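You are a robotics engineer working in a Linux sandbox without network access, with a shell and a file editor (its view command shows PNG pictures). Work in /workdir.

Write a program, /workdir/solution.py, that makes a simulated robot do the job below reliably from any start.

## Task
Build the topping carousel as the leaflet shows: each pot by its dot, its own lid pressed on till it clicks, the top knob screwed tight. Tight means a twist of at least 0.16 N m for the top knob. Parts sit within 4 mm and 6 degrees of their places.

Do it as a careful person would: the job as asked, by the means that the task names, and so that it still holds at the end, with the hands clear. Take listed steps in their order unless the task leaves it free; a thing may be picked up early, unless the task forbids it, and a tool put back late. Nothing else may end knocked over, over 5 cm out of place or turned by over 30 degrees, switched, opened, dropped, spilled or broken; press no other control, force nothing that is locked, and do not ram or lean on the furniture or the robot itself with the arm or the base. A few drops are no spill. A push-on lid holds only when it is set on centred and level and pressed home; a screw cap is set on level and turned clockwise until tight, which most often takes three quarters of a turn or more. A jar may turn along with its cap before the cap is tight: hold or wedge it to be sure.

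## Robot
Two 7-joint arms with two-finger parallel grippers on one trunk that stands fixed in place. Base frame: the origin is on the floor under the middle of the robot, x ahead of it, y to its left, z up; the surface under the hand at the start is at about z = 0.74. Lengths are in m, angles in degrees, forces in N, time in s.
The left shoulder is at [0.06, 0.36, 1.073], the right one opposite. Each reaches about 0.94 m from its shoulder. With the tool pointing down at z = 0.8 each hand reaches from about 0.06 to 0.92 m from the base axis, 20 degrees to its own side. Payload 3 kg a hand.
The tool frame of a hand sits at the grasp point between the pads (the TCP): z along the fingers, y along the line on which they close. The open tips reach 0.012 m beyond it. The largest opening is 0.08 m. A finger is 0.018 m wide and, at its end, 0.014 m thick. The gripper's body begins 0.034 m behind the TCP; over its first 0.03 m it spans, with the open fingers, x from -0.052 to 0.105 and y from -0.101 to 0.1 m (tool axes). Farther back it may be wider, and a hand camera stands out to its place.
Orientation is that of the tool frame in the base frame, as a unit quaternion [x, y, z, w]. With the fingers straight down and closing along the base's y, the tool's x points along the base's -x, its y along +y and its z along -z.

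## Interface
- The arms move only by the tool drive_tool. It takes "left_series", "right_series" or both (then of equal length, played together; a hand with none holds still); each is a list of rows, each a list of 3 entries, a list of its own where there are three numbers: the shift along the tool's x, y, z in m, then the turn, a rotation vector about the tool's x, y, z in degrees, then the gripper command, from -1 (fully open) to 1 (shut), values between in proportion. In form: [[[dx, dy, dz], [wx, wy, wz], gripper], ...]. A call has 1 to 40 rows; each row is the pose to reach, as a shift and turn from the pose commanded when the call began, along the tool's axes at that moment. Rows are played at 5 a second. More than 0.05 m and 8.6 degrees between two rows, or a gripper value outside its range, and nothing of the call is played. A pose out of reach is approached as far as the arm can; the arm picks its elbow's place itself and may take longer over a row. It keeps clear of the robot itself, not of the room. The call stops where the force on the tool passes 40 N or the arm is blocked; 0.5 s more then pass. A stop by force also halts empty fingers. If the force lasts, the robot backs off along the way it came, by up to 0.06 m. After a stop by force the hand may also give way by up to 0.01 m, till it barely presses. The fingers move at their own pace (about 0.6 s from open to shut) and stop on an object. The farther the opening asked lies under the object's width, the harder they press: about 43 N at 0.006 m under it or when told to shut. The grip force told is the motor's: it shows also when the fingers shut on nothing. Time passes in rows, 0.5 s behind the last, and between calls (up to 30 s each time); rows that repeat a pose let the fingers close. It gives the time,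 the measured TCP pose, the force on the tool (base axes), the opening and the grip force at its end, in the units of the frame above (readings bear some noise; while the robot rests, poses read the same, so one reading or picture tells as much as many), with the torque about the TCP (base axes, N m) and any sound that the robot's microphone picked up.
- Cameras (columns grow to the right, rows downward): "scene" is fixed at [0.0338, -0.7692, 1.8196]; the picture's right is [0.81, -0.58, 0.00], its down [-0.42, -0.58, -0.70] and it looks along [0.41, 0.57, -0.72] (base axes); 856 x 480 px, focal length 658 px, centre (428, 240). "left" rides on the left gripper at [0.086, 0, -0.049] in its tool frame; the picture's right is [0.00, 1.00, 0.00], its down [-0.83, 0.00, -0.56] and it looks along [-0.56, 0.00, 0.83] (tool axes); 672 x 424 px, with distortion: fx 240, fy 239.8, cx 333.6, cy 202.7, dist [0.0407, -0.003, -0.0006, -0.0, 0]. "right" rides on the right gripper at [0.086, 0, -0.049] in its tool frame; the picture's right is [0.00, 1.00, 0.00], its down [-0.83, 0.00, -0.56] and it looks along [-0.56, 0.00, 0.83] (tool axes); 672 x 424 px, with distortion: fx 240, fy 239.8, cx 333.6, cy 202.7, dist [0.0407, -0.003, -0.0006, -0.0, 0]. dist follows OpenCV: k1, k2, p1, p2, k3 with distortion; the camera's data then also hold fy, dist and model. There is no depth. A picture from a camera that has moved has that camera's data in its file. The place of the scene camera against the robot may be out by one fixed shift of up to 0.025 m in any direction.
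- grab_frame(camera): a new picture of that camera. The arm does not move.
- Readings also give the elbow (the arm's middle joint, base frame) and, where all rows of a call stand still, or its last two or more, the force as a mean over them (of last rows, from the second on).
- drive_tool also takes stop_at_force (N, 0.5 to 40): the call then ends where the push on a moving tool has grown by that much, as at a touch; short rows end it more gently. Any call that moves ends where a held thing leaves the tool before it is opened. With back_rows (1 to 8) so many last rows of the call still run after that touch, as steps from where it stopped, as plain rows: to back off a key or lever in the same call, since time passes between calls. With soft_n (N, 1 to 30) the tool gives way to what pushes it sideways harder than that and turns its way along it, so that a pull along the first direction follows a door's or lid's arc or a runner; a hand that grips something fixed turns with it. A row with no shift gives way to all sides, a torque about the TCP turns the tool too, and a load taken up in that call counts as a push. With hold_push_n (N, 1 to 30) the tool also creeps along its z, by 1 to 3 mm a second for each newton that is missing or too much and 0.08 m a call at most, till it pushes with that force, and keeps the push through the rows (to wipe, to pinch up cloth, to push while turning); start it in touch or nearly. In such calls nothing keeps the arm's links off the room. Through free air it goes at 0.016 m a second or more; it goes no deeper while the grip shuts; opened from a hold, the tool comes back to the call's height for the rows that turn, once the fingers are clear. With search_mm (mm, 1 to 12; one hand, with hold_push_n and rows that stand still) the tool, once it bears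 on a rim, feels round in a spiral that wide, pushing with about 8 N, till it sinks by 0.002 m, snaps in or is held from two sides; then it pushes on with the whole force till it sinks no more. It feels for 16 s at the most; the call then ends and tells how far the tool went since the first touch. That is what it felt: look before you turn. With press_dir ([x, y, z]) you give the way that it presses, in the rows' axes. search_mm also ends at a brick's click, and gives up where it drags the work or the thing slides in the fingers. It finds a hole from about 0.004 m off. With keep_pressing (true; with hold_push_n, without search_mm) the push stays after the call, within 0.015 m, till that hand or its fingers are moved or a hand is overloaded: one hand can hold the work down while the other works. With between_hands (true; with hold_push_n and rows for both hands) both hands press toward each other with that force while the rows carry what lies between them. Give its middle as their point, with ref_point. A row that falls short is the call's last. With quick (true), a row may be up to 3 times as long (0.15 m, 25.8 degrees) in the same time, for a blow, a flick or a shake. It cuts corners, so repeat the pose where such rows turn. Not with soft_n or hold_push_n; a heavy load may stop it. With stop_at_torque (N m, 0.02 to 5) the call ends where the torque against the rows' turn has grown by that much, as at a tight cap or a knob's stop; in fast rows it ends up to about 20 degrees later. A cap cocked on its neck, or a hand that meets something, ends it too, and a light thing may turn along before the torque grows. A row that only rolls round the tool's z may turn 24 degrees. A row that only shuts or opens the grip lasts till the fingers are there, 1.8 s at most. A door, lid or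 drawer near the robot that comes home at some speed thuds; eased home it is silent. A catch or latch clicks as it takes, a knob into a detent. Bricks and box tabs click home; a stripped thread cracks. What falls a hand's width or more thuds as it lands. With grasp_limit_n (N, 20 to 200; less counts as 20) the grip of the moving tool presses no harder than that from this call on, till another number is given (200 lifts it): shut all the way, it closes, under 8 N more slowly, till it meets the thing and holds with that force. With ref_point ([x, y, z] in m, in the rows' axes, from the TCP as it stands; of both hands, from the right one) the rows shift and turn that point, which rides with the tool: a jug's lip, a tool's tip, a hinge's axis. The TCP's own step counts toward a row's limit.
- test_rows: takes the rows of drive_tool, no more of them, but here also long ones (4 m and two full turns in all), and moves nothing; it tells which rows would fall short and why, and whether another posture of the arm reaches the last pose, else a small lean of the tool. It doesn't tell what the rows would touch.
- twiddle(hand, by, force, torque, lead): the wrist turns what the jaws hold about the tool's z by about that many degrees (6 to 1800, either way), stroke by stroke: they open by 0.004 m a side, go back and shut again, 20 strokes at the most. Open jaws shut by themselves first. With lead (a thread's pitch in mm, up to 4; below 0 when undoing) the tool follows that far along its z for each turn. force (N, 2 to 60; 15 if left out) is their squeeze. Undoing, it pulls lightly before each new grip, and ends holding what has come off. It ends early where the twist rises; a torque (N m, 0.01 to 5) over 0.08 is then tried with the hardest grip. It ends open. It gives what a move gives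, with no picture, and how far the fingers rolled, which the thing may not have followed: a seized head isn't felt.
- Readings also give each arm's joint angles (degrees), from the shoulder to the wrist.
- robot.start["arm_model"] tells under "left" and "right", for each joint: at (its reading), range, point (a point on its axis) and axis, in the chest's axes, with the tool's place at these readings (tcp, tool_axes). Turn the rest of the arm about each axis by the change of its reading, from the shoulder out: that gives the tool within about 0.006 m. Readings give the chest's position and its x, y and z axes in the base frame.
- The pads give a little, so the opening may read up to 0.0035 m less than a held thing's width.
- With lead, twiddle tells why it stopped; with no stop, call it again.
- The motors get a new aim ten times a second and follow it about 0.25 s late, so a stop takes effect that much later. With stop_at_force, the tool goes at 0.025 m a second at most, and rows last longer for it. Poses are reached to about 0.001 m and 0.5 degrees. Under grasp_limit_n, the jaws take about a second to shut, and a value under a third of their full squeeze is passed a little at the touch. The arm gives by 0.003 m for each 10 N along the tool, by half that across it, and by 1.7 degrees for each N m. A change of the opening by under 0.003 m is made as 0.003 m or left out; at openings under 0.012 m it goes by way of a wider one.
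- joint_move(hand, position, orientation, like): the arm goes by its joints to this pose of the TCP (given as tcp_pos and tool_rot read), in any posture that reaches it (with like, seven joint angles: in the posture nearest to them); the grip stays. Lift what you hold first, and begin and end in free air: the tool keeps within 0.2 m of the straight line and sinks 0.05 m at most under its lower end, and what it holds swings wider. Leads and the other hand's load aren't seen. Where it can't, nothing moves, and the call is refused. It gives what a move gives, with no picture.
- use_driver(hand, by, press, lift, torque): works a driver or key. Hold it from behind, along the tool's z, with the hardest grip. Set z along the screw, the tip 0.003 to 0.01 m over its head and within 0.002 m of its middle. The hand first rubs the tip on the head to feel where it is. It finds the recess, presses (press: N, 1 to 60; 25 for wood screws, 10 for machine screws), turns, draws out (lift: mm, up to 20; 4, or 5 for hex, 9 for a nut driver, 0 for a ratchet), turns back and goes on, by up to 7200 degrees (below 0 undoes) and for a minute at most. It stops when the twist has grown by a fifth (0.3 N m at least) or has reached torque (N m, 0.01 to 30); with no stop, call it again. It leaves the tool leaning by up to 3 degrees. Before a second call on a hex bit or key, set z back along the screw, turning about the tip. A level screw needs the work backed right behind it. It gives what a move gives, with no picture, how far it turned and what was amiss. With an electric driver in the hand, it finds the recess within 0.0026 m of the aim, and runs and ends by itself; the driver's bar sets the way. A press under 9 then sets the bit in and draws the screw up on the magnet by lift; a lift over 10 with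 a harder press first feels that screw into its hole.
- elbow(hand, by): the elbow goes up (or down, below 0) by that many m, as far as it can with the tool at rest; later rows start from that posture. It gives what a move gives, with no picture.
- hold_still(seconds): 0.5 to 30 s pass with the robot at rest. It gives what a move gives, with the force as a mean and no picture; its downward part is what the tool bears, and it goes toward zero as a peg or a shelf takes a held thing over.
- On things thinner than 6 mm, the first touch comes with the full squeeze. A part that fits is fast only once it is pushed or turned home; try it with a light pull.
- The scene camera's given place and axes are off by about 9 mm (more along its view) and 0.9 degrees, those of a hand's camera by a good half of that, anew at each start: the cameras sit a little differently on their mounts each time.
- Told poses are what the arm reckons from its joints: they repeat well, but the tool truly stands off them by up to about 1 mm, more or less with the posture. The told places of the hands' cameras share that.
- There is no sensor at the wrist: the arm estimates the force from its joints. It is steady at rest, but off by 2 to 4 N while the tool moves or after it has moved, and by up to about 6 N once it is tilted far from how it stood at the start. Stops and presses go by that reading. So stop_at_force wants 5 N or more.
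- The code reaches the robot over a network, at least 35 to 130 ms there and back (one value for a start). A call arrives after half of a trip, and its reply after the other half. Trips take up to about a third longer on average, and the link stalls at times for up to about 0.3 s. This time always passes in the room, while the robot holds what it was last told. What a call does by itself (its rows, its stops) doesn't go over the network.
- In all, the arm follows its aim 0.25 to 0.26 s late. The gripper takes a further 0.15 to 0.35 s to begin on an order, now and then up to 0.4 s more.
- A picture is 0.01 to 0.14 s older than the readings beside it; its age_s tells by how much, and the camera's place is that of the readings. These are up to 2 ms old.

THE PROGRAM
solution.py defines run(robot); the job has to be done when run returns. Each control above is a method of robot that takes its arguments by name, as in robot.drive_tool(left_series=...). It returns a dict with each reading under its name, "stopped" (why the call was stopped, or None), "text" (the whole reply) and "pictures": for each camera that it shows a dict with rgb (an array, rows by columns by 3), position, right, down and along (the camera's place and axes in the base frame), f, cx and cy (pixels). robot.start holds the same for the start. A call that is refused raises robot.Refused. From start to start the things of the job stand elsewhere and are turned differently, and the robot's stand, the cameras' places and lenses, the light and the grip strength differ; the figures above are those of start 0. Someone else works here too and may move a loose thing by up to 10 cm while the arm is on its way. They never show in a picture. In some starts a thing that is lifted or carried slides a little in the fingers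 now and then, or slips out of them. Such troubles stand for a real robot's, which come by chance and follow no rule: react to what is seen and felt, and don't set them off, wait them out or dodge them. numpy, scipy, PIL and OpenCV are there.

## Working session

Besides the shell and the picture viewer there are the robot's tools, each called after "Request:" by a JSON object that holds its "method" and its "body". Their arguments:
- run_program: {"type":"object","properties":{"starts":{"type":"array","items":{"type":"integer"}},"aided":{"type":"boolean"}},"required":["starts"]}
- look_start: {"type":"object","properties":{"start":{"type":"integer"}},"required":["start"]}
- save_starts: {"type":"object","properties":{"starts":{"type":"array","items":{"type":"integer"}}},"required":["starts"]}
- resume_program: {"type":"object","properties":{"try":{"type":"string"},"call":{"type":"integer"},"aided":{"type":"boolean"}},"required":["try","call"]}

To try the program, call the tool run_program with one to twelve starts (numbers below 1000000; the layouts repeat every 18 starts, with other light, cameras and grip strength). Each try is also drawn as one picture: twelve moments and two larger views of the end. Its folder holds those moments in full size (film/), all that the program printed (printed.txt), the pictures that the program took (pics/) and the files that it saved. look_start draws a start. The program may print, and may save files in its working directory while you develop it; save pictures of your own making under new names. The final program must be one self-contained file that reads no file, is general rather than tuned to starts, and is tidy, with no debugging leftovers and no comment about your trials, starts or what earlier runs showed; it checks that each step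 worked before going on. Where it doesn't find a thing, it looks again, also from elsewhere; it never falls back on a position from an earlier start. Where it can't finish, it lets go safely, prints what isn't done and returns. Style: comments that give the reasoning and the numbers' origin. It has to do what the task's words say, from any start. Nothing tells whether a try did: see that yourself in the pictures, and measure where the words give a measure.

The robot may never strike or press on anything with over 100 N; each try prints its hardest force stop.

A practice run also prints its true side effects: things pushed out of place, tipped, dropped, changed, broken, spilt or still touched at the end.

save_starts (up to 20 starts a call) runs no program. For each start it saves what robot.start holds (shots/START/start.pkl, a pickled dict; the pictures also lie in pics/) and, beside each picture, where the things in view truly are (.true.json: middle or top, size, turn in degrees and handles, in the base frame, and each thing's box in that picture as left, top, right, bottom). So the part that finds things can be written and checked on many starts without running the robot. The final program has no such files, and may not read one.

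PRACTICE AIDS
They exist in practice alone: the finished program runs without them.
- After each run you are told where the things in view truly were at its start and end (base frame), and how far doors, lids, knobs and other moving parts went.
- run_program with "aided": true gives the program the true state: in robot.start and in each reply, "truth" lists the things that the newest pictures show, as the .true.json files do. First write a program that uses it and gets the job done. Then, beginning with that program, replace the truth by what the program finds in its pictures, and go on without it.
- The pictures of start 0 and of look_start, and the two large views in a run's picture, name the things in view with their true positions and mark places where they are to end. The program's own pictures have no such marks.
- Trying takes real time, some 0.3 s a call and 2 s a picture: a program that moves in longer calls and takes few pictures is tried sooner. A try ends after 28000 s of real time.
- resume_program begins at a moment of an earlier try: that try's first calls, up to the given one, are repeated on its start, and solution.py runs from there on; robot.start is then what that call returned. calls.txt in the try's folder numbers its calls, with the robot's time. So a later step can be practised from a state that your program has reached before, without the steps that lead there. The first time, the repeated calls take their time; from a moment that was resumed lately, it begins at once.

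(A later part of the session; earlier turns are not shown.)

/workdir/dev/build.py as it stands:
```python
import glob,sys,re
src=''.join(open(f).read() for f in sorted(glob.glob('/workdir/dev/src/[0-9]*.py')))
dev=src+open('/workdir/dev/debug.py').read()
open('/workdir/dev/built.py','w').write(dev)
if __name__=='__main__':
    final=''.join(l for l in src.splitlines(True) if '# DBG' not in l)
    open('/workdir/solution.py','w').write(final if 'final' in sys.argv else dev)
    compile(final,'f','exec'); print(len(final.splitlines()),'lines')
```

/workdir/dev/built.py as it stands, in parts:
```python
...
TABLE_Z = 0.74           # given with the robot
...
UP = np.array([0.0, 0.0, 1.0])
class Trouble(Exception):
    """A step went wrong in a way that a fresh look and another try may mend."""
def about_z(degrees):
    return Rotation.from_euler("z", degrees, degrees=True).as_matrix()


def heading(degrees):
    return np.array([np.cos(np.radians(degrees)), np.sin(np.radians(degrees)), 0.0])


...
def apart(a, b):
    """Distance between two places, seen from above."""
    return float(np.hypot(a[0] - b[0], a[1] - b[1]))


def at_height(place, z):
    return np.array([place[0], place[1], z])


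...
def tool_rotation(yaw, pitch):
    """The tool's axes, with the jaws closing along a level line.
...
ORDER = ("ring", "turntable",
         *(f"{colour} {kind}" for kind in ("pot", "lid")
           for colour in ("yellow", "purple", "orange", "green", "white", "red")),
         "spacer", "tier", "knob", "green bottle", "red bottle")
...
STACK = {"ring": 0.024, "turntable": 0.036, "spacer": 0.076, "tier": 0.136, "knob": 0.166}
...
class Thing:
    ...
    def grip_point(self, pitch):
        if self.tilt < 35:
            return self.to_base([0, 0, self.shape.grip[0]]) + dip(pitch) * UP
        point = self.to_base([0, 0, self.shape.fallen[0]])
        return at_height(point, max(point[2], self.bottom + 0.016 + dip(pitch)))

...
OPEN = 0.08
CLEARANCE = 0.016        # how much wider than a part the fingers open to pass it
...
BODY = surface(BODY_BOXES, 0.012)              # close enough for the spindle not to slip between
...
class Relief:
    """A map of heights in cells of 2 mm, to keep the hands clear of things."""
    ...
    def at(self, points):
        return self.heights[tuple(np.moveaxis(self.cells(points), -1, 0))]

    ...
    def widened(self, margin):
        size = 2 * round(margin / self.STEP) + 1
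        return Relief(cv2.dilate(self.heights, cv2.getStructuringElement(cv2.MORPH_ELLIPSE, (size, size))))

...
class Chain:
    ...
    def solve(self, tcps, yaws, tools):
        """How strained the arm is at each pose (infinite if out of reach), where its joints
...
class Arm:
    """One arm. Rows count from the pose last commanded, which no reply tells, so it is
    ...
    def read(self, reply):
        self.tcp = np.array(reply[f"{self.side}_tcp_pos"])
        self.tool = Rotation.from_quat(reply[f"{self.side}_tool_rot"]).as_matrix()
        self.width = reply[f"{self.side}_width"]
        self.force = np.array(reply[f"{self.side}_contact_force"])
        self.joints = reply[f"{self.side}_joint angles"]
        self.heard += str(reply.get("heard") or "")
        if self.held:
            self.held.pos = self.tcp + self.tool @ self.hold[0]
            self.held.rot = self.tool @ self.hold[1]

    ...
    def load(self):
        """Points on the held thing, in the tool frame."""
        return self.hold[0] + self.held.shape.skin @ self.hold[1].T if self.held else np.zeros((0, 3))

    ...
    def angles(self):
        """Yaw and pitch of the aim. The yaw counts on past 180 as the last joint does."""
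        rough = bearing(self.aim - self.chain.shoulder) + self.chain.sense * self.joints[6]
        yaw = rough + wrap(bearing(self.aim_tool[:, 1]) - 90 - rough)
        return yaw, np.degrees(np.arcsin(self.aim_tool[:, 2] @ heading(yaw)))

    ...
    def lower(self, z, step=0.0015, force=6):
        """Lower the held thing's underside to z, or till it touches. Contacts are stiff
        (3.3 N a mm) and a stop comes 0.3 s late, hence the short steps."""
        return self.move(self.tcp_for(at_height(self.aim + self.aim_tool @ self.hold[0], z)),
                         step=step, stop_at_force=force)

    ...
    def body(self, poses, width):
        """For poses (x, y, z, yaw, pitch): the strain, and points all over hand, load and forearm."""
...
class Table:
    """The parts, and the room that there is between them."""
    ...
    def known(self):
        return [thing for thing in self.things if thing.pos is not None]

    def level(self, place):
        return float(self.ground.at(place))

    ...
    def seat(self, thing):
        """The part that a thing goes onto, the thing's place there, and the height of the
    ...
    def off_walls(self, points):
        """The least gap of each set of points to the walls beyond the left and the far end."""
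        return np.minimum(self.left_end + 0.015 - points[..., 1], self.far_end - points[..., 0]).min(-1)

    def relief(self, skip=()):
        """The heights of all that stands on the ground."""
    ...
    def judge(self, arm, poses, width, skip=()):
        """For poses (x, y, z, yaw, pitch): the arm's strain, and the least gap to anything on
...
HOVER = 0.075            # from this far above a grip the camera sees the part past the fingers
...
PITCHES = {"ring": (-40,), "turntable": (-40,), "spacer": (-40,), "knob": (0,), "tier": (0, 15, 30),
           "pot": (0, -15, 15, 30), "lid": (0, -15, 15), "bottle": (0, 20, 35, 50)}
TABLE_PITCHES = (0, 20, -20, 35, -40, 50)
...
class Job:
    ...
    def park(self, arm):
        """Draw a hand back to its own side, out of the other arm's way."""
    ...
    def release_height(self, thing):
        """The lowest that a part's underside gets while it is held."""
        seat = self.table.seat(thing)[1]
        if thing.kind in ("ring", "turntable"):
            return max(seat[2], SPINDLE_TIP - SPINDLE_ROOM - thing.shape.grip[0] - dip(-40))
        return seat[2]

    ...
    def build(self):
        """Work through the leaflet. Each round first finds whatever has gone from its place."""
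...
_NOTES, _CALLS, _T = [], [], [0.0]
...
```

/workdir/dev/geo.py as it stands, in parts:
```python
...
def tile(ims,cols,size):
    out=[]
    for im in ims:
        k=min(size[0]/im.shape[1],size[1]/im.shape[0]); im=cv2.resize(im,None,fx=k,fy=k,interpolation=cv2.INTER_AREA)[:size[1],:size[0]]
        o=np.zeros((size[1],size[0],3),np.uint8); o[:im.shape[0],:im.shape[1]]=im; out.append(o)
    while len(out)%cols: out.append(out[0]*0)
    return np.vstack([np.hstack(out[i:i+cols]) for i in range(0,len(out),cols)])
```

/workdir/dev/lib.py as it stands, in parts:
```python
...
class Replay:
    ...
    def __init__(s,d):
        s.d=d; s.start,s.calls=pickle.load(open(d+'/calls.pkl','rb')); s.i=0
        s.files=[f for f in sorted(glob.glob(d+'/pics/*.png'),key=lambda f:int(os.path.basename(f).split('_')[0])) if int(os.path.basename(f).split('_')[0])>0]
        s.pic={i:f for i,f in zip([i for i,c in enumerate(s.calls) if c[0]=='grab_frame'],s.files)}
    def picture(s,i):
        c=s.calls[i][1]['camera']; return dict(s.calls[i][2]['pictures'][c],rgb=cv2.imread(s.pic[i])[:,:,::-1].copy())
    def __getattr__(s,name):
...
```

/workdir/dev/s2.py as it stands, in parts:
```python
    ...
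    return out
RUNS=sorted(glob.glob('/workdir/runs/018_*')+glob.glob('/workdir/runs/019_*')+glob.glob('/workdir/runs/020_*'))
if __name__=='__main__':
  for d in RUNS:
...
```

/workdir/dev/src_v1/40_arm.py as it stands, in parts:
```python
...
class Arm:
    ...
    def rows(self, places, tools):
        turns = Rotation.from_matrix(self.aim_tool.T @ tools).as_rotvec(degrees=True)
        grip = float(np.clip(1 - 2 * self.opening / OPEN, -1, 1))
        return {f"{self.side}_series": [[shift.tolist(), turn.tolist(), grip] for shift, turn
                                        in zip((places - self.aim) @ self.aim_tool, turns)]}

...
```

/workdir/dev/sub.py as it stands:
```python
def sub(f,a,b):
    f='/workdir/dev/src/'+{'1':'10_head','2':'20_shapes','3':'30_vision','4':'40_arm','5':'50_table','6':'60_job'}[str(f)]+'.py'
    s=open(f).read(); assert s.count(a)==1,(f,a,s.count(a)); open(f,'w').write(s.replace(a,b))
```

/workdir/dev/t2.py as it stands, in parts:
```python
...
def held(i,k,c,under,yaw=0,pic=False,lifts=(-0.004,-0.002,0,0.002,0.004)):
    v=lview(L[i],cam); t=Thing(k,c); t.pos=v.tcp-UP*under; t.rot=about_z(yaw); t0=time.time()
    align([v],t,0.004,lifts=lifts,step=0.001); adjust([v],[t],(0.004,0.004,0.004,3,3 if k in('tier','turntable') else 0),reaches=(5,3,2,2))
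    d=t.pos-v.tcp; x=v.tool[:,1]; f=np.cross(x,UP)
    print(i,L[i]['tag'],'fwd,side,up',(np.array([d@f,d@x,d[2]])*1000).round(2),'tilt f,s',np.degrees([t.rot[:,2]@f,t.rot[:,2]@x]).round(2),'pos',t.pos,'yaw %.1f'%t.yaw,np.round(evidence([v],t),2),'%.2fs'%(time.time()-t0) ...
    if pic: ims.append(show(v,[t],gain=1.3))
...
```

Request:
{"method": "run_program", "body": {"starts": [1,2,3,4,6,7]}}

```text
start 1: the program ran to its end; ended at 69 s after 36 calls; force stops 0; side effects: none; picture: runs/020_start1/film.png
truly, at the start (base frame, m): marble foot middle [0.68, 0.301, 0.829], turned -93.0 degrees; bearing ring middle [0.658, 0.799, 0.746], turned 100.0 degrees; turntable middle [0.656, 0.558, 0.764], turned -90.0 degrees; salsa pot middle [0.653, 0.006, 0.765], turned -90.0 degrees; sour cream pot middle [0.735, 0.088, 0.765], turned -90.0 degrees; guacamole pot middle [0.571, 0.088, 0.765], turned -90.0 degrees; cheese dip pot middle [0.735, 0.006, 0.765], turned -90.0 degrees; pickled onion pot middle [0.642, 0.089, 0.765], turned -168.0 degrees; sweet corn pot middle [0.571, 0.006, 0.765], turned -90.0 degrees; spacer column middle [0.842, 0.796, 0.77], turned 137.0 degrees; bottle tier middle [0.823, 0.54, 0.759], turned -90.0 degrees; red sauce bottle middle [0.805, 0.065, 0.789], turned 134.0 degrees; green sauce bottle middle [0.618, -0.256, 0.785], turned 40.0 degrees; red lid middle [0.571, -0.158, 0.751], turned -90.0 degrees; white lid middle [0.653, -0.076, 0.751], turned -90.0 degrees; green lid middle [0.794, -0.251, 0.747], turned 154.0 degrees
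truly, at the end (base frame, m): marble foot middle [0.68, 0.301, 0.829], turned -93.0 degrees; bearing ring middle [0.658, 0.799, 0.746], turned 100.0 degrees; turntable middle [0.656, 0.558, 0.764], turned -90.0 degrees; salsa pot middle [0.653, 0.006, 0.765], turned -90.0 degrees; sour cream pot middle [0.735, 0.088, 0.765], turned -90.0 degrees; guacamole pot middle [0.571, 0.088, 0.765], turned -90.0 degrees; cheese dip pot middle [0.735, 0.006, 0.765], turned -90.0 degrees; pickled onion pot middle [0.642, 0.089, 0.765], turned -168.0 degrees; sweet corn pot middle [0.571, 0.006, 0.765], turned -90.0 degrees; spacer column middle [0.842, 0.796, 0.77], turned 137.0 degrees; bottle tier middle [0.823, 0.54, 0.759], turned -90.0 degrees; red sauce bottle middle [0.805, 0.065, 0.789], turned 134.0 degrees; green sauce bottle middle [0.618, -0.256, 0.785], turned 40.0 degrees; red lid middle [0.571, -0.158, 0.751], turned -90.0 degrees; white lid middle [0.653, -0.076, 0.751], turned -90.0 degrees; green lid middle [0.794, -0.251, 0.747], turned 154.0 degrees
missing []

start 2: the program ran to its end; ended at 67 s after 36 calls; force stops 0; side effects: none; picture: runs/020_start2/film.png
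truly, at the start (base frame, m): marble foot middle [0.647, 0.12, 0.829], turned -76.0 degrees; bearing ring middle [0.766, 0.661, 0.746], turned 144.0 degrees; turntable middle [0.606, 0.408, 0.764], turned -90.0 degrees; salsa pot middle [0.603, -0.144, 0.765], turned -90.0 degrees; sour cream pot middle [0.685, -0.062, 0.765], turned -90.0 degrees; guacamole pot middle [0.349, -0.012, 0.761], turned 93.0 degrees; cheese dip pot middle [0.685, -0.144, 0.765], turned -90.0 degrees; pickled onion pot middle [0.603, -0.062, 0.765], turned -90.0 degrees; sweet corn pot middle [0.521, -0.144, 0.765], turned -90.0 degrees; spacer column middle [0.33, 0.249, 0.77], turned 54.0 degrees; bottle tier middle [0.773, 0.39, 0.759], turned -90.0 degrees; red sauce bottle middle [0.855, 0.055, 0.785], turned 113.0 degrees; green sauce bottle middle [0.901, -0.033, 0.785], turned -45.0 degrees; red lid middle [0.446, -0.426, 0.747], turned -71.0 degrees; white lid middle [0.603, -0.226, 0.751], turned -90.0 degrees; green lid middle [0.743, -0.314, 0.751], turned -120.0 degrees
truly, at the end (base frame, m): marble foot middle [0.647, 0.12, 0.829], turned -76.0 degrees; bearing ring middle [0.766, 0.661, 0.746], turned 144.0 degrees; turntable middle [0.606, 0.408, 0.764], turned -90.0 degrees; salsa pot middle [0.603, -0.144, 0.765], turned -90.0 degrees; sour cream pot middle [0.685, -0.062, 0.765], turned -90.0 degrees; guacamole pot middle [0.349, -0.012, 0.761], turned 93.0 degrees; cheese dip pot middle [0.685, -0.144, 0.765], turned -90.0 degrees; pickled onion pot middle [0.603, -0.062, 0.765], turned -90.0 degrees; sweet corn pot middle [0.521, -0.144, 0.765], turned -90.0 degrees; spacer column middle [0.33, 0.249, 0.77], turned 54.0 degrees; bottle tier middle [0.773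, 0.39, 0.759], turned -90.0 degrees; red sauce bottle middle [0.855, 0.055, 0.785], turned 113.0 degrees; green sauce bottle middle [0.901, -0.033, 0.785], turned -45.0 degrees; red lid middle [0.446, -0.426, 0.747], turned -71.0 degrees; white lid middle [0.603, -0.226, 0.751], turned -90.0 degrees; green lid middle [0.743, -0.314, 0.751], turned -120.0 degrees
missing []

start 3: the program ran to its end; ended at 66 s after 36 calls; force stops 0; side effects: none; picture: runs/020_start3/film.png
truly, at the start (base frame, m): marble foot middle [0.622, 0.141, 0.829], turned -159.0 degrees; bearing ring middle [0.546, 0.661, 0.746], turned -24.0 degrees; turntable middle [0.606, 0.408, 0.764], turned -90.0 degrees; salsa pot middle [0.603, -0.144, 0.765], turned -90.0 degrees; sour cream pot middle [0.685, -0.046, 0.765], turned -27.0 degrees; guacamole pot middle [0.405, -0.107, 0.761], turned 116.0 degrees; cheese dip pot middle [0.685, -0.144, 0.765], turned -90.0 degrees; pickled onion pot middle [0.595, -0.053, 0.765], turned -107.0 degrees; sweet corn pot middle [0.521, -0.144, 0.765], turned -90.0 degrees; spacer column middle [0.397, 0.276, 0.77], turned 85.0 degrees; bottle tier middle [0.773, 0.39, 0.759], turned -90.0 degrees; red sauce bottle middle [0.779, -0.328, 0.789], turned -128.0 degrees; green sauce bottle middle [0.89, 0.042, 0.785], turned -79.0 degrees; red lid middle [0.521, -0.308, 0.751], turned -90.0 degrees; white lid middle [0.603, -0.226, 0.751], turned -90.0 degrees; green lid middle [0.685, -0.308, 0.751], turned -90.0 degrees
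truly, at the end (base frame, m): marble foot middle [0.622, 0.141, 0.829], turned -159.0 degrees; bearing ring middle [0.546, 0.661, 0.746], turned -24.0 degrees; turntable middle [0.606, 0.408, 0.764], turned -90.0 degrees; salsa pot middle [0.603, -0.144, 0.765], turned -90.0 degrees; sour cream pot middle [0.685, -0.046, 0.765], turned -27.0 degrees; guacamole pot middle [0.405, -0.107, 0.761], turned 116.0 degrees; cheese dip pot middle [0.685, -0.144, 0.765], turned -90.0 degrees; pickled onion pot middle [0.595, -0.053, 0.765], turned -107.0 degrees; sweet corn pot middle [0.521, -0.144, 0.765], turned -90.0 degrees; spacer column middle [0.397, 0.276, 0.77], turned 85.0 degrees; bottle tier middle [0.773, 0.39, 0.759], turned -90.0 degrees; red sauce bottle middle [0.779, -0.328, 0.789], turned -128.0 degrees; green sauce bottle middle [0.89, 0.042, 0.785], turned -79.0 degrees; red lid middle [0.521, -0.308, 0.751], turned -90.0 degrees; white lid middle [0.603, -0.226, 0.751], turned -90.0 degrees; green lid middle [0.685, -0.308, 0.751], turned -90.0 degrees
missing []

start 4: the program ran to its end; ended at 69 s after 36 calls; force stops 0; side effects: none; picture: runs/020_start4/film.png
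truly, at the start (base frame, m): marble foot middle [0.632, -0.001, 0.829], turned -91.0 degrees; bearing ring middle [0.571, 0.583, 0.746], turned -179.0 degrees; turntable middle [0.594, 0.288, 0.764], turned -87.0 degrees; salsa pot middle [0.603, -0.244, 0.765], turned -90.0 degrees; sour cream pot middle [0.71, -0.168, 0.765], turned -86.0 degrees; guacamole pot middle [0.521, -0.162, 0.765], turned -90.0 degrees; cheese dip pot middle [0.685, -0.244, 0.765], turned -90.0 degrees; pickled onion pot middle [0.603, -0.162, 0.765], turned -90.0 degrees; sweet corn pot middle [0.438, -0.185, 0.761], turned -77.0 degrees; spacer column middle [0.707, 0.597, 0.77], turned -87.0 degrees; bottle tier middle [0.762, 0.279, 0.759], turned -87.0 degrees; red sauce bottle middle [0.926, -0.226, 0.785], turned 46.0 degrees; green sauce bottle middle [0.916, -0.147, 0.785], turned 89.0 degrees; red lid middle [0.539, -0.514, 0.747], turned -56.0 degrees; white lid middle [0.603, -0.326, 0.751], turned -90.0 degrees; green lid middle [0.658, -0.507, 0.747], turned 161.0 degrees
truly, at the end (base frame, m): marble foot middle [0.632, -0.001, 0.829], turned -91.0 degrees; bearing ring middle [0.571, 0.583, 0.746], turned -179.0 degrees; turntable middle [0.594, 0.288, 0.764], turned -87.0 degrees; salsa pot middle [0.603, -0.244, 0.765], turned -90.0 degrees; sour cream pot middle [0.71, -0.168, 0.765], turned -86.0 degrees; guacamole pot middle [0.521, -0.162, 0.765], turned -90.0 degrees; cheese dip pot middle [0.685, -0.244, 0.765], turned -90.0 degrees; pickled onion pot middle [0.603, -0.162, 0.765], turned -90.0 degrees; sweet corn pot middle [0.438, -0.185, 0.761], turned -77.0 degrees; spacer column middle [0.707, 0.597, 0.77], turned -87.0 degrees; bottle tier middle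 [0.762, 0.279, 0.759], turned -87.0 degrees; red sauce bottle middle [0.926, -0.226, 0.785], turned 46.0 degrees; green sauce bottle middle [0.916, -0.147, 0.785], turned 89.0 degrees; red lid middle [0.539, -0.514, 0.747], turned -56.0 degrees; white lid middle [0.603, -0.326, 0.751], turned -90.0 degrees; green lid middle [0.658, -0.507, 0.747], turned 161.0 degrees
missing []

start 6: the program ran to its end; ended at 67 s after 35 calls; force stops 0; side effects: none; picture: runs/020_start6/film.png
truly, at the start (base frame, m): marble foot middle [0.668, 0.275, 0.829], turned 17.0 degrees; bearing ring middle [0.814, 0.694, 0.75], turned -92.0 degrees; turntable middle [0.649, 0.56, 0.764], turned -92.0 degrees; salsa pot middle [0.653, 0.006, 0.765], turned -90.0 degrees; sour cream pot middle [0.778, 0.1, 0.765], turned 150.0 degrees; guacamole pot middle [0.571, 0.088, 0.765], turned -90.0 degrees; cheese dip pot middle [0.735, 0.006, 0.765], turned -90.0 degrees; pickled onion pot middle [0.653, 0.088, 0.765], turned -90.0 degrees; sweet corn pot middle [0.571, 0.006, 0.765], turned -90.0 degrees; spacer column middle [0.605, 0.83, 0.77], turned -86.0 degrees; bottle tier middle [0.815, 0.536, 0.759], turned -92.0 degrees; red sauce bottle middle [0.631, -0.139, 0.789], turned -178.0 degrees; green sauce bottle middle [0.871, 0.212, 0.785], turned -59.0 degrees; red lid middle [0.571, -0.158, 0.751], turned -90.0 degrees; white lid middle [0.653, -0.076, 0.751], turned -90.0 degrees; green lid middle [0.814, -0.161, 0.751], turned 98.0 degrees
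truly, at the end (base frame, m): marble foot middle [0.668, 0.275, 0.829], turned 17.0 degrees; bearing ring middle [0.814, 0.694, 0.75], turned -92.0 degrees; turntable middle [0.649, 0.56, 0.764], turned -92.0 degrees; salsa pot middle [0.653, 0.006, 0.765], turned -90.0 degrees; sour cream pot middle [0.778, 0.1, 0.765], turned 150.0 degrees; guacamole pot middle [0.571, 0.088, 0.765], turned -90.0 degrees; cheese dip pot middle [0.735, 0.006, 0.765], turned -90.0 degrees; pickled onion pot middle [0.653, 0.088, 0.765], turned -90.0 degrees; sweet corn pot middle [0.571, 0.006, 0.765], turned -90.0 degrees; spacer column middle [0.605, 0.83, 0.77], turned -86.0 degrees; bottle tier middle [0.815, 0.536, 0.759], turned -92.0 degrees; red sauce bottle middle [0.631, -0.139, 0.789], turned -178.0 degrees; green sauce bottle middle [0.871, 0.212, 0.785], turned -59.0 degrees; red lid middle [0.571, -0.158, 0.751], turned -90.0 degrees; white lid middle [0.653, -0.076, 0.751], turned -90.0 degrees; green lid middle [0.814, -0.161, 0.751], turned 98.0 degrees
missing []

start 7: the program ran to its end; ended at 68 s after 35 calls; force stops 0; side effects: none; picture: runs/020_start7/film.png
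truly, at the start (base frame, m): marble foot middle [0.599, 0.333, 0.829], turned 15.0 degrees; bearing ring middle [0.563, 0.881, 0.746], turned -6.0 degrees; turntable middle [0.606, 0.608, 0.764], turned -90.0 degrees; salsa pot middle [0.597, 0.061, 0.765], turned -91.0 degrees; sour cream pot middle [0.68, 0.142, 0.765], turned -91.0 degrees; guacamole pot middle [0.5, 0.155, 0.765], turned -76.0 degrees; cheese dip pot middle [0.679, 0.06, 0.765], turned -91.0 degrees; pickled onion pot middle [0.598, 0.143, 0.765], turned -91.0 degrees; sweet corn pot middle [0.515, 0.062, 0.765], turned -91.0 degrees; spacer column middle [0.369, 0.796, 0.77], turned -62.0 degrees; bottle tier middle [0.773, 0.59, 0.759], turned -90.0 degrees; red sauce bottle middle [0.776, 0.121, 0.789], turned 117.0 degrees; green sauce bottle middle [0.776, 0.229, 0.785], turned 135.0 degrees; red lid middle [0.513, -0.102, 0.751], turned -91.0 degrees; white lid middle [0.596, -0.021, 0.751], turned -91.0 degrees; green lid middle [0.763, -0.186, 0.747], turned 154.0 degrees
truly, at the end (base frame, m): marble foot middle [0.599, 0.333, 0.829], turned 15.0 degrees; bearing ring middle [0.563, 0.881, 0.746], turned -6.0 degrees; turntable middle [0.606, 0.608, 0.764], turned -90.0 degrees; salsa pot middle [0.597, 0.061, 0.765], turned -91.0 degrees; sour cream pot middle [0.68, 0.142, 0.765], turned -91.0 degrees; guacamole pot middle [0.5, 0.155, 0.765], turned -76.0 degrees; cheese dip pot middle [0.679, 0.06, 0.765], turned -91.0 degrees; pickled onion pot middle [0.598, 0.143, 0.765], turned -91.0 degrees; sweet corn pot middle [0.515, 0.062, 0.765], turned -91.0 degrees; spacer column middle [0.369, 0.796, 0.77], turned -62.0 degrees; bottle tier middle [0.773, 0.59, 0.759], turned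 -90.0 degrees; red sauce bottle middle [0.776, 0.121, 0.789], turned 117.0 degrees; green sauce bottle middle [0.776, 0.229, 0.785], turned 135.0 degrees; red lid middle [0.513, -0.102, 0.751], turned -91.0 degrees; white lid middle [0.596, -0.021, 0.751], turned -91.0 degrees; green lid middle [0.763, -0.186, 0.747], turned 154.0 degrees
missing []
```

```bash
cd /workdir/dev; cat > ideal.py <<'EOF'
from lib import *
import io, contextlib as cl
def layouts():
    out={}
    for d in sorted(glob.glob('/workdir/runs/01[89]_*')+glob.glob('/workdir/runs/020_*')):
        n=int(d.split('start')[1])
        if not os.path.exists(d+'/table.pkl') or n==15 and not os.path.exists(d+'/fixed'):
            from s1 import survey
            job,_=survey(d); tb=job.table
            pickle.dump(([(t.pos, t.rot) for t in tb.things], {k: (v.heights if isinstance(v, Relief) else v) for k, v in tb.__dict__.items() if k != 'things'}), open(d+'/table.pkl', 'wb')); open(d+'/fixed','w')
        out[n]=d
    return dict(sorted(out.items()))
def load_table(d):
    poses,attrs=pickle.load(open(d+'/table.pkl','rb')); tb=Table()
    for t,(p,r) in zip(tb.things,poses): t.pos,t.rot=p,r
    for k,v in attrs.items(): setattr(tb,k,Relief(v) if isinstance(v,np.ndarray) and v.ndim==2 else v)
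    return tb
class Replay:   # the name keeps the debug tail from writing files
    class Refused(Exception): pass
    def __init__(s,d):
        s.start=pickle.load(open(d+'/calls.pkl','rb'))[0]; s.state={k:v for k,v in s.start.items() if k!='pictures'}; s.job=None; s.target=None; s.log=[]; s.t=0
    def arm(s,side): return s.job.arms[side=='right']
    def put(s,side,tcp,tool):
        a=s.arm(side); s.state[side+'_tcp_pos']=tcp; s.state[side+'_tool_rot']=Rotation.from_matrix(tool).as_quat()
    def drive_tool(s,**kw):
        side='left' if 'left_series' in kw else 'right'; rows=kw[side+'_series']; a=s.arm(side); poses=s.poses
        sh=np.array([[0,0,0]]+[r[0] for r in rows]); tr=Rotation.from_rotvec([[0,0,0]]+[r[1] for r in rows],degrees=True)
        assert np.linalg.norm(np.diff(sh,axis=0),axis=1).max()<=0.05 and np.degrees((tr[:-1].inv()*tr[1:]).magnitude()).max()<=8.6 and len(rows)<=40
        tools=tool_rotation(poses[:,3],poses[:,4]); strain,_,ang=a.chain.solve(poses[:,:3],poses[:,3],tools)
        if np.isinf(strain).any(): s.log.append(f'reach {side} {poses[np.isinf(strain)][0].round(2)} x{np.isinf(strain).sum()}')
        if len(poses)>3 and 'stop_at_force' not in kw and sys._getframe(4).f_code.co_name=='travel':
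            _,pts=a.body(poses,a.width); rel=s.job.table.relief([a.held]+s.skip)
            hit=(pts[...,2]<rel.widened(0.004).at(pts)).any(1)
            if hit[2:].any(): s.log.append(f'near {side} {a.held and a.held.name} {poses[hit][-1].round(2)} x{hit.sum()}')
            if s.job.table.off_walls(pts).min()<0: s.log.append(f'wall {side} {s.job.table.off_walls(pts).min():.3f}')
        s.put(side,poses[-1,:3],tools[-1]); s.state[side+'_joint angles']=ang[-1]; s.t+=0.2*len(rows)+0.7
        w=(1-rows[-1][2])/2*OPEN
        s.state[side+'_width']=s.target.width if w==0 and not a.held else a.width if w==0 else w
        return dict(s.state,stopped=None,text='',time_s=s.t)
    def joint_move(s,hand,position,orientation,like):
        s.put(hand,np.array(position),Rotation.from_quat(orientation).as_matrix()); s.state[hand+'_joint angles']=like
        return dict(s.state,stopped=None,text='')
class IArm(Arm):
    def look(s): return None
    def play(s,poses,options): s.robot.poses=poses; return Arm.play(s,poses,options)
class ITable(Table):
    def confirm(s,views,thing,*a,**k): thing.doubted=False; return True
    def confirm_base(s,v): s['foot'].doubted=False; return True
    def watch(s,*a): pass
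class IJob(Job):
    def __init__(s,d,change=None):
        s.robot=R=Replay(d); Job.__init__(s,R); R.job=s; R.skip=[]; s.table=load_table(d); s.table.__class__=ITable
        for a in s.arms: a.__class__=IArm
        s.picks=[]; s.change=change
    def survey(s):
        for a in s.arms: s.park(a)
    def find(s,thing):
        thing.doubted=False
        if thing.tilt<35 and not thing.done: thing.rot=about_z(thing.yaw)
    def remeasure(s,arm,view): return arm.angles()[1]
    def advance(s,thing):
        if s.change: s.change(s,thing)
        Job.advance(s,thing)
    def pick(s,thing,grip): s.robot.target=thing; s.picks.append((thing.name,grip)); Job.pick(s,thing,grip)
    def thread(s,arm,depth): arm.lower(depth,step=0.02)
    def sink(s,arm,seat,mouth): arm.lower(seat[2],step=0.02)
    def press(s,*a): pass
    def screw_on(s,arm): arm.lower(TABLE_Z+STACK['knob'],step=0.02); arm.held=None
def trial(d,change=None,label=''):
    built._NOTES.clear(); t0=time.process_time(); job=IJob(d,change); out=io.StringIO()
    with cl.redirect_stdout(out): job.build()
    cnt=collections.Counter(n for n,g in job.picks)
    print(label,'%.0fs'%(time.process_time()-t0),'MISSING '+next(n for n in ORDER if not job.table[n].done) if not all(job.table[n].done for n in ORDER) else 'ok','extra',{k:v-1 for k,v in cnt.items() if v>1},set(out.getvalue().splitlines()) or '',job.robot.log[:4] or '',flush=True)
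    return job
if __name__=='__main__':
    L=layouts()
    for n in map(int,sys.argv[1:]): trial(L[n],label=n)
EOF
python3 - <<'EOF'
from sub import sub
sub(6,'''            lift = thing.grip_point(pitch) - thing.pos
''','''            lift = thing.grip_point(pitch) - thing.pos
''')
sub(5,'''    def level(self, place):
        return float(self.ground.at(place))
''','''    def level(self, place):
        return float(self.ground.at(place))

    def rest(self, thing):
        """A fit scatters by 1 mm in height, but nothing reaches into the ground."""
        thing.pos = thing.pos + max(0, self.level(thing.pos) - thing.bottom) * UP
''')
sub(6,'''        if thing.pos is None:
            self.find(thing)
            if thing.pos is None:
                raise Trouble("it is nowhere to be seen")
        elif thing.tilt > 8:''','''        for other in self.table.known():
            self.table.rest(other)
        if thing.pos is None:
            self.find(thing)
            if thing.pos is None:
                raise Trouble("it is nowhere to be seen")
        elif thing.tilt > 8:''')
EOF
python3 -c "
from ideal import *
layouts()"
(python3 ideal.py 0 1 2 3 4 5 6 7 8 > /tmp/a.txt 2>&1 & python3 ideal.py 9 10 11 12 13 14 15 16 17 > /tmp/b.txt 2>&1; wait); cat /tmp/a.txt /tmp/b.txt | cut -c1-330
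```

```text
0 9s MISSING ring extra {} {'ring: no hand could get at it'} 
1 28s MISSING spacer extra {'green lid': 1, 'red lid': 1} {'spacer: no hand could get at it'} ['reach left [  0.48   0.13   0.78 -40.    15.  ] x1']
2 17s ok extra {'ring': 1}  
3 26s MISSING green bottle extra {'red lid': 1} {'green bottle: no hand could get at it'} 
4 17s ok extra {}  
5 20s ok extra {'knob': 1}  ['reach left [   0.48    0.7     0.79 -120.    -40.  ] x6', 'reach left [ 0.56  0.65  0.78 26.   20.  ] x1']
6 34s MISSING red lid extra {'green lid': 1, 'red bottle': 7}  
7 29s MISSING red lid extra {'green lid': 1} {'red lid: no hand could get at it'} 
8 21s ok extra {'green lid': 1, 'knob': 1}  
9 23s MISSING knob extra {'green lid': 1} {'knob: no hand could get at it'} ['reach left [   0.77    0.65    0.85 -160.    -40.  ] x2', 'reach left [   0.75    0.55    0.81 -160.    -40.  ] x7']
10 20s ok extra {'green lid': 1}  ['reach left [  0.48   0.07   0.77 -40.    15.  ] x2', 'reach left [  0.47   0.05   0.77 -30.    15.  ] x1']
11 19s ok extra {'green lid': 1}  ['reach left [  0.74  -0.07   0.77 -80.     0.  ] x1']
12 7s MISSING ring extra {} {'ring: no hand could get at it'} 
13 8s MISSING ring extra {} {'ring: no hand could get at it'} 
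14 19s ok extra {'green lid': 1}  
15 19s ok extra {'green lid': 1}  
16 14s MISSING ring extra {} {'ring: no hand could get at it'} 
17 8s MISSING ring extra {} {'ring: no hand could get at it'} 
```

```bash
cd /workdir/dev; cat > why.py <<'EOF'
from ideal import *
def why(job,thing,pitches,tcp_of,skip,label):
    tb=job.table; yaws=np.arange(-230.,231,10)
    for arm in job.arms:
        for p in pitches:
            poses=np.c_[np.tile(tcp_of(p),(len(yaws),1)),yaws,np.full(len(yaws),p)]
            strain,pts=arm.body(poses,thing.width+CLEARANCE); z=pts[...,2]
            hov=arm.chain.solve(poses[:,:3]+HOVER*UP,yaws,tool_rotation(yaws,p))[0]
            s=''
            wid=tb.relief(skip).widened(0.002); fx=tb.fixed.widened(0.002); gaps=tb.judge(arm,poses,thing.width+CLEARANCE,skip)[1]
            for i in range(len(yaws)):
                f=fx.at(pts[i]); bad=z[i]<f+0.002
                s+='.' if np.isinf(strain[i]) else 'h' if np.isinf(hov[i]) else 'g' if (z[i]<tb.ground.at(pts[i])+0.002).any() else 'w' if tb.off_walls(pts[i])<=0 else 'L' if (f[bad]>0.7495).any() else 'r' if bad.any() else 'o' if (z[i]<wid.at(pts[i])+0.002).any() else str(min(9,int(gaps[i]*1000)))
            if set(s)!={'.'}: print(label,arm.side[0],'%4d'%p,s)
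def explain(job,name=None):
    tb=job.table; th=tb[name or next(n for n in ORDER if not tb[n].done)]; print(th.name,th.pos,'foot',tb['foot'].pos,'near',[(o.name,round(apart(o.pos,th.pos),3)) for o in tb.known() if o is not th and apart(o.pos,th.pos)<0.12])
    why(job,th,sorted(set(PITCHES[th.kind]+TABLE_PITCHES)),th.grip_point,[th],'take')
    guide,seat,_=tb.seat(th); goal=at_height(seat,job.release_height(th)); skip=[tb["foot"]] if th.kind in STACK else [guide] if th.kind=="lid" else []
    why(job,th,PITCHES[th.kind],lambda p:goal+th.grip_point(p)-th.pos,[th]+skip,'set ')
if __name__=='__main__':
    L=layouts()
    for n in map(int,sys.argv[1:]): explain(trial(L[n],label=n))
EOF
(python3 why.py 0 13 16 1 9 > /tmp/a.txt 2>&1 & python3 why.py 3 6 7 > /tmp/b.txt 2>&1; wait); cat /tmp/a.txt /tmp/b.txt | cut -c1-200
```

```text
0 11s MISSING ring extra {} {'ring: no hand could get at it'} 
ring [0.7639 0.547  0.744 ] foot [0.7117 0.1291 0.74  ] near []
take l  -40 ......r.rrrLLLLLLL..............LLLLrrrrrr.....
take l  -20 .......rrrLLLLLLLLLLLLr....LLLLLLLLLL..........
take l    0 ......LLLLLLLLLLLLLLrrrrrrrLLLLLLLL............
take l   20 .........LLLLLLLLLLrrrrrrrrrLLLL...............
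take l   35 .............ggggggggggggggg...................
take l   50 ...............gggggggg........................
set  l  -40 .....999999999999.........999999999999.........
set  r  -40 ............h9999....................99999999..
13 8s MISSING ring extra {} {'ring: no hand could get at it'} 
ring [0.8149 0.5979 0.744 ] foot [0.6567 0.1821 0.74  ] near []
take l  -40 ........rrrLLLLL...................Lrrrrrh.....
take l  -20 .......LrrLLLLLL..................LLL..........
take l    0 .......LLLLLLLLLLLLLrrrrrrrLLLLLLLL............
take l   20 ................LLLrrrrrrrrrLLLLL..............
take l   35 .................gggggggggggggg................
take l   50 .................ggggggg.......................
set  l  -40 ......99999999999999999999999999999999.........
set  r  -40 .............h9999....................99999999.
16 11s MISSING ring extra {} {'ring: no hand could get at it'} 
ring [0.7774 0.6597 0.744 ] foot [0.5994 0.2324 0.74  ] near []
take l  -40 .......h.rrLLLLLL..................Lrrrrrrh....
take l  -20 .......rrrLLLLLLLL................LLLh.........
take l    0 .......LLLLLLLLLLLLLrrrrrrrLLLLLLLL............
take l   20 ................LLLrrrrrrrrrLLLLLL.............
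take l   35 .................gggggggggggggg................
take l   50 .................ggggggg.......................
set  l  -40 ......99999999999999999999999999999999.........
set  r  -40 .............h99999...................99999999.
1 27s MISSING spacer extra {'green lid': 1, 'red lid': 1} {'spacer: no hand could get at it'} ['reach left [  0.48   0.13   0.78 -40.    15.  ] x1']
spacer [0.8421 0.7966 0.74  ] foot [0.6792 0.2998 0.74  ] near []
take l   50 ..........................g....................
set  l  -40 ......999999999999999999999999999999999........
set  r  -40 ............................................99.
9 29s MISSING knob extra {'green lid': 1} {'knob: no hand could get at it'} ['reach left [   0.77    0.65    0.85 -160.    -40.  ] x2', 'reach left [   0.75    0.55    0.81 -160.    -40.  ] x7']
knob [0.7316 0.7391 0.7402] foot [0.6184 0.2511 0.74  ] near []
take l  -40 ........hgggggrggg.................gggggggg....
take l  -20 ........ggggggggggg...............gggg.........
take l    0 ........gggggggggggggggggggggggggggg...........
take l   20 ................gggggggggggggggggg.............
take l   35 .................gggggggggggggg................
take l   50 ..................ggggggg......................
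set  l    0 ....6666666666666666666666666666...............
3 33s MISSING green bottle extra {'red lid': 1} {'green bottle: no hand could get at it'} 
green bottle [0.8892 0.0413 0.74  ] foot [0.6215 0.1395 0.74  ] near []
take l  -40 ...oooo........................................
take l   35 ...................ooooo.......................
take l   50 .................oLoooooo......................
set  l    0 ..99999999999999999999999999999................
set  l   20 ..99999999999999999999999999...................
set  l   35 ..999999999999999999999999.....................
set  l   50 .....h99999622224699...........................
set  r    0 ..................9999999999999999999999999999.
set  r   20 ...................99999999999999999999999hhhh.
set  r   35 .....................999999999999999999h.......
set  r   50 ..........................999999999999h........
6 38s MISSING red lid extra {'green lid': 1, 'red bottle': 7}  
red lid [ 0.5708 -0.1568  0.744 ] foot [0.6676 0.2756 0.74  ] near []
take l  -40 r.rrrrrrrrrr..............rrrrrrrrrr...........
take l  -20 .rrrrrrrrrrrrrrrr....rrrrrrrrrr................
take l  -15 .rrrrrrrrrrrrrrrrrrrrrrrrrrrrrh................
take l    0 rrrrrrrrrrrrrrrrrrrrrrrrrrrrr..................
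take l   15 rrrrrrrrrrrrrrrrrrrrrrrrrrr....................
take l   20 ...rrrrrrrrrrrrrrrrrrrrrrr.....................
take l   35 .......ggggggggggggggg.........................
take l   50 .........gggggggg..............................
take r  -40 ..........rrrrrrrrrrrrrrrrrrrrrrrrrrrrrrr......
take r  -20 .........hhrrrrrrrrrrrrrrrrrrrrrrrrrrrrrrr.rh..
take r  -15 ...........hhrrrrrrrrrrrrrrrrrrrrrrrrrrrrrrr...
take r    0 ................rrrrrrrrrrrrrrrrrrrrrrrrrrrr...
take r   15 ....................rrrrrrrrrrrrrrrrrrrrrrrrr..
take r   20 .......................r.rrrrrrrrrrrrrrrrrrrr..
take r   35 ............................ggggggggggggggggg..
take r   50 ............................ggggggggggggggggg..
set  l    0 ...ooooo6666ooooo6662ooooo666666...............
set  l  -15 ....ooo46446ooooo4449oooooooooo222.............
set  l   15 ...ooooooooooooooo2oooooo4644..................
set  r  -15 ......................................ooooo464.
set  r   15 ....................ooooo4644666966............
7 31s MISSING red lid extra {'green lid': 1} {'red lid: no hand could get at it'} 
red lid [ 0.5126 -0.1025  0.744 ] foot [0.5983 0.3317 0.74  ] near []
take l  -40 ...rrrrrrrrrrrrrrr..rrrrrrrrrrrrrrr............
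take l  -20 .rrrrrrrrrrrrrrrrrrrrrrrrrrrrrrrh..............
take l  -15 .rrrrrrrrrrrrrrrrrrrrrrrrrrrrrr................
take l    0 rrrrrrrrrrrrrrrrrrrrrrrrrrrrr..................
take l   15 rrrrrrrrrrrrrrrrrrrrrrrrrr.....................
take l   20 rrrrrrrrrrrrrrrrrrrrrrrrr......................
take l   35 ggggggggggggggggg..............................
take l   50 .....gggggggggggg..............................
take r  -40 ...........rrrrrrrrrrrrrrrrrrrrrrrrrrrrrrr.....
take r  -20 ..........hhrrrrrrrrrrrrrrrrrrrrrrrrrrrrrrr.rh.
take r  -15 ...........hhrrrrrrrrrrrrrrrrrrrrrrrrrrrrrr.r..
take r    0 .................rrrrrrrrrrrrrrrrrrrrrrrrrrrr..
take r   15 ......................rrr.r.rrrrrrrrrrrrrrrrrh.
take r   20 .........................rrrrrrrrrrrrrrrrrrrrr.
take r   35 .............................ggggggggggggggggg.
take r   50 .............................ggggggggggggggggg.
set  l    0 ....oo2o6666ooooo6664ooo2o666666...............
set  l  -15 ....ooo26444ooooo44462ooooooooo222h............
set  l   15 ...2ooooooooooooooooooooo2644..................
set  r  -15 ......................................ooooo2644
set  r   15 ....................ooooo26444669664...........
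```

```bash
cd /workdir/dev; python3 - <<'EOF'
from ideal import *
R=Replay('/workdir/runs/020_start1'); a=Arm(R,'left'); c=a.chain
print(c.points, c.axes, c.tcp, c.range, len(BODY))
for p in (0,15,25,30,35,42,50,60):
  for z in (0.76,0.79,0.825):
    r=np.arange(0.75,0.96,0.002); t=c.shoulder+np.outer(r,heading(0)); t[:,2]=z
    s=c.solve(t,0*r,tool_rotation(0*r,p))[0]; print(p,z,'%.3f'%r[np.isfinite(s)].max(),end=' | ')
  print()
EOF
```

```text
[[0.0599 0.3602 1.0729]
 [0.0599 0.3602 1.0729]
 [0.018  0.3654 1.3861]
 [0.0979 0.3482 1.397 ]
 [0.4269 0.2804 1.1935]
 [0.4269 0.2804 1.1935]
 [0.5131 0.263  1.0865]] [[ 0.      0.     -1.    ]
 [ 0.1239  0.9923  0.    ]
 [ 0.1326 -0.0166 -0.991 ]
 [ 0.2088  0.9779  0.0116]
 [-0.7129  0.1441  0.6863]
 [ 0.198   0.9802 -0.0001]
 [ 0.0007  0.      1.    ]] [0.513  0.263  0.9865] [[-164.  164.]
 [ -99.   99.]
 [-164.  164.]
 [   6.  174.]
 [-164.  164.]
 [ -33.  179.]
 [-209.  119.]] 1784
0 0.76 0.796 | 0 0.79 0.800 | 0 0.825 0.802 | 
15 0.76 0.840 | 15 0.79 0.846 | 15 0.825 0.850 | 
25 0.76 0.864 | 25 0.79 0.870 | 25 0.825 0.876 | 
30 0.76 0.872 | 30 0.79 0.880 | 30 0.825 0.886 | 
35 0.76 0.880 | 35 0.79 0.888 | 35 0.825 0.894 | 
42 0.76 0.886 | 42 0.79 0.894 | 42 0.825 0.902 | 
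50 0.76 0.886 | 50 0.79 0.896 | 50 0.825 0.906 | 
60 0.76 0.872 | 60 0.79 0.890 | 60 0.825 0.904 | 
```

```bash
cd /workdir/dev; python3 - <<'EOF'
from ideal import *
for n,d in layouts().items():
    tb=load_table(d)
    print(n,'knob',tb['knob'].pos.round(3),[(t.name,round(r,3)) for t in tb.known() for r in [min(apart(t.pos,(0.06,s*0.36)) for s in (1,-1))] if r>0.78], np.round([tb.right_end,tb.left_end,tb.far_end],2))
EOF
grep -h "knob" ../runs/015_start8/notes.txt ../runs/013_start8/notes.txt | grep -v trial | head -8 | cut -c1-150; grep -h "trial knob" ../runs/019_start8/notes.txt
```

```text
0 knob [0.662 0.661 0.739] [('green bottle', 0.897), ('red bottle', 0.837)] [-0.51  0.78  0.98]
1 knob [0.785 0.717 0.744] [('spacer', 0.896), ('tier', 0.784), ('knob', 0.808), ('red bottle', 0.801)] [-0.37  0.93  1.04]
2 knob [0.692 0.671 0.74 ] [('green bottle', 0.902), ('red bottle', 0.852)] [-0.51  0.77  1.  ]
3 knob [0.698 0.656 0.739] [('green bottle', 0.888)] [-0.51  0.77  1.  ]
4 knob [0.68  0.448 0.744] [('green bottle', 0.882), ('red bottle', 0.877)] [-0.61  0.68  1.  ]
5 knob [0.749 0.76  0.744] [('ring', 0.832), ('knob', 0.797), ('green bottle', 0.869)] [-0.32  0.96  0.99]
6 knob [0.706 0.813 0.74 ] [('ring', 0.824), ('knob', 0.79), ('green bottle', 0.823)] [-0.37  0.93  1.04]
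7 knob [0.805 0.844 0.74 ] [('knob', 0.888)] [-0.32  0.97  1.  ]
8 knob [0.818 0.784 0.74 ] [('tier', 0.784), ('knob', 0.868), ('green bottle', 0.868)] [-0.37  0.93  1.05]
9 knob [0.732 0.739 0.74 ] [('green bottle', 0.877), ('red bottle', 0.781)] [-0.41  0.88  1.  ]
10 knob [0.738 0.7   0.744] [('ring', 0.798), ('spacer', 0.862)] [-0.37  0.93  1.05]
11 knob [0.699 0.612 0.745] [('green bottle', 0.896)] [-0.47  0.83  1.  ]
12 knob [0.647 0.715 0.74 ] [('green bottle', 0.884)] [-0.46  0.83  0.98]
13 knob [0.813 0.727 0.74 ] [('ring', 0.791), ('knob', 0.838), ('green bottle', 0.805)] [-0.46  0.83  1.03]
14 knob [0.683 0.759 0.74 ] [('green bottle', 0.863), ('red bottle', 0.828)] [-0.42  0.87  0.98]
15 knob [0.713 0.703 0.74 ] [('ring', 0.785), ('red bottle', 0.809), ('white pot', 0.821)] [-0.47  0.83  1.05]
16 knob [0.761 0.76  0.74 ] [('knob', 0.807), ('green bottle', 0.881)] [-0.42  0.88  1.  ]
17 knob [0.674 0.828 0.74 ] [('ring', 0.827), ('tier', 0.783), ('red bottle', 0.838), ('green lid', 0.85)] [-0.37  0.93  1.05]
 32   48.1 found knob [0.8182 0.7838 0.7405] -6.922e-17 0.5343
440  799.3 ===== knob
440  799.3 grips knob []
440  799.3 grips knob []
440  799.3 grips knob []
440  799.3 grips knob []
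440  799.3 grips knob []
440  799.3 grips knob []
 36   66.1   trial knob [0.818 0.784 0.74 ] e 0.53 c 0.95
 36   66.1   trial knob [0.563 0.006 0.744] e 0.28 c 0.95
 36   66.1   trial knob [0.821 0.484 0.744] e 0.35 c 0.89
 36   66.1   trial knob [ 0.664 -0.153  0.744] e 0.24 c 0.98
 36   66.1   trial knob [0.818 0.597 0.744] e 0.29 c 0.90
 36   66.1   trial knob [ 0.744 -0.002  0.744] e 0.23 c 0.85
 36   66.1   trial knob [0.822 0.588 0.744] e 0.24 c 0.97
 36   66.1   trial knob [ 0.641 -0.15   0.744] e 0.27 c 0.92
```

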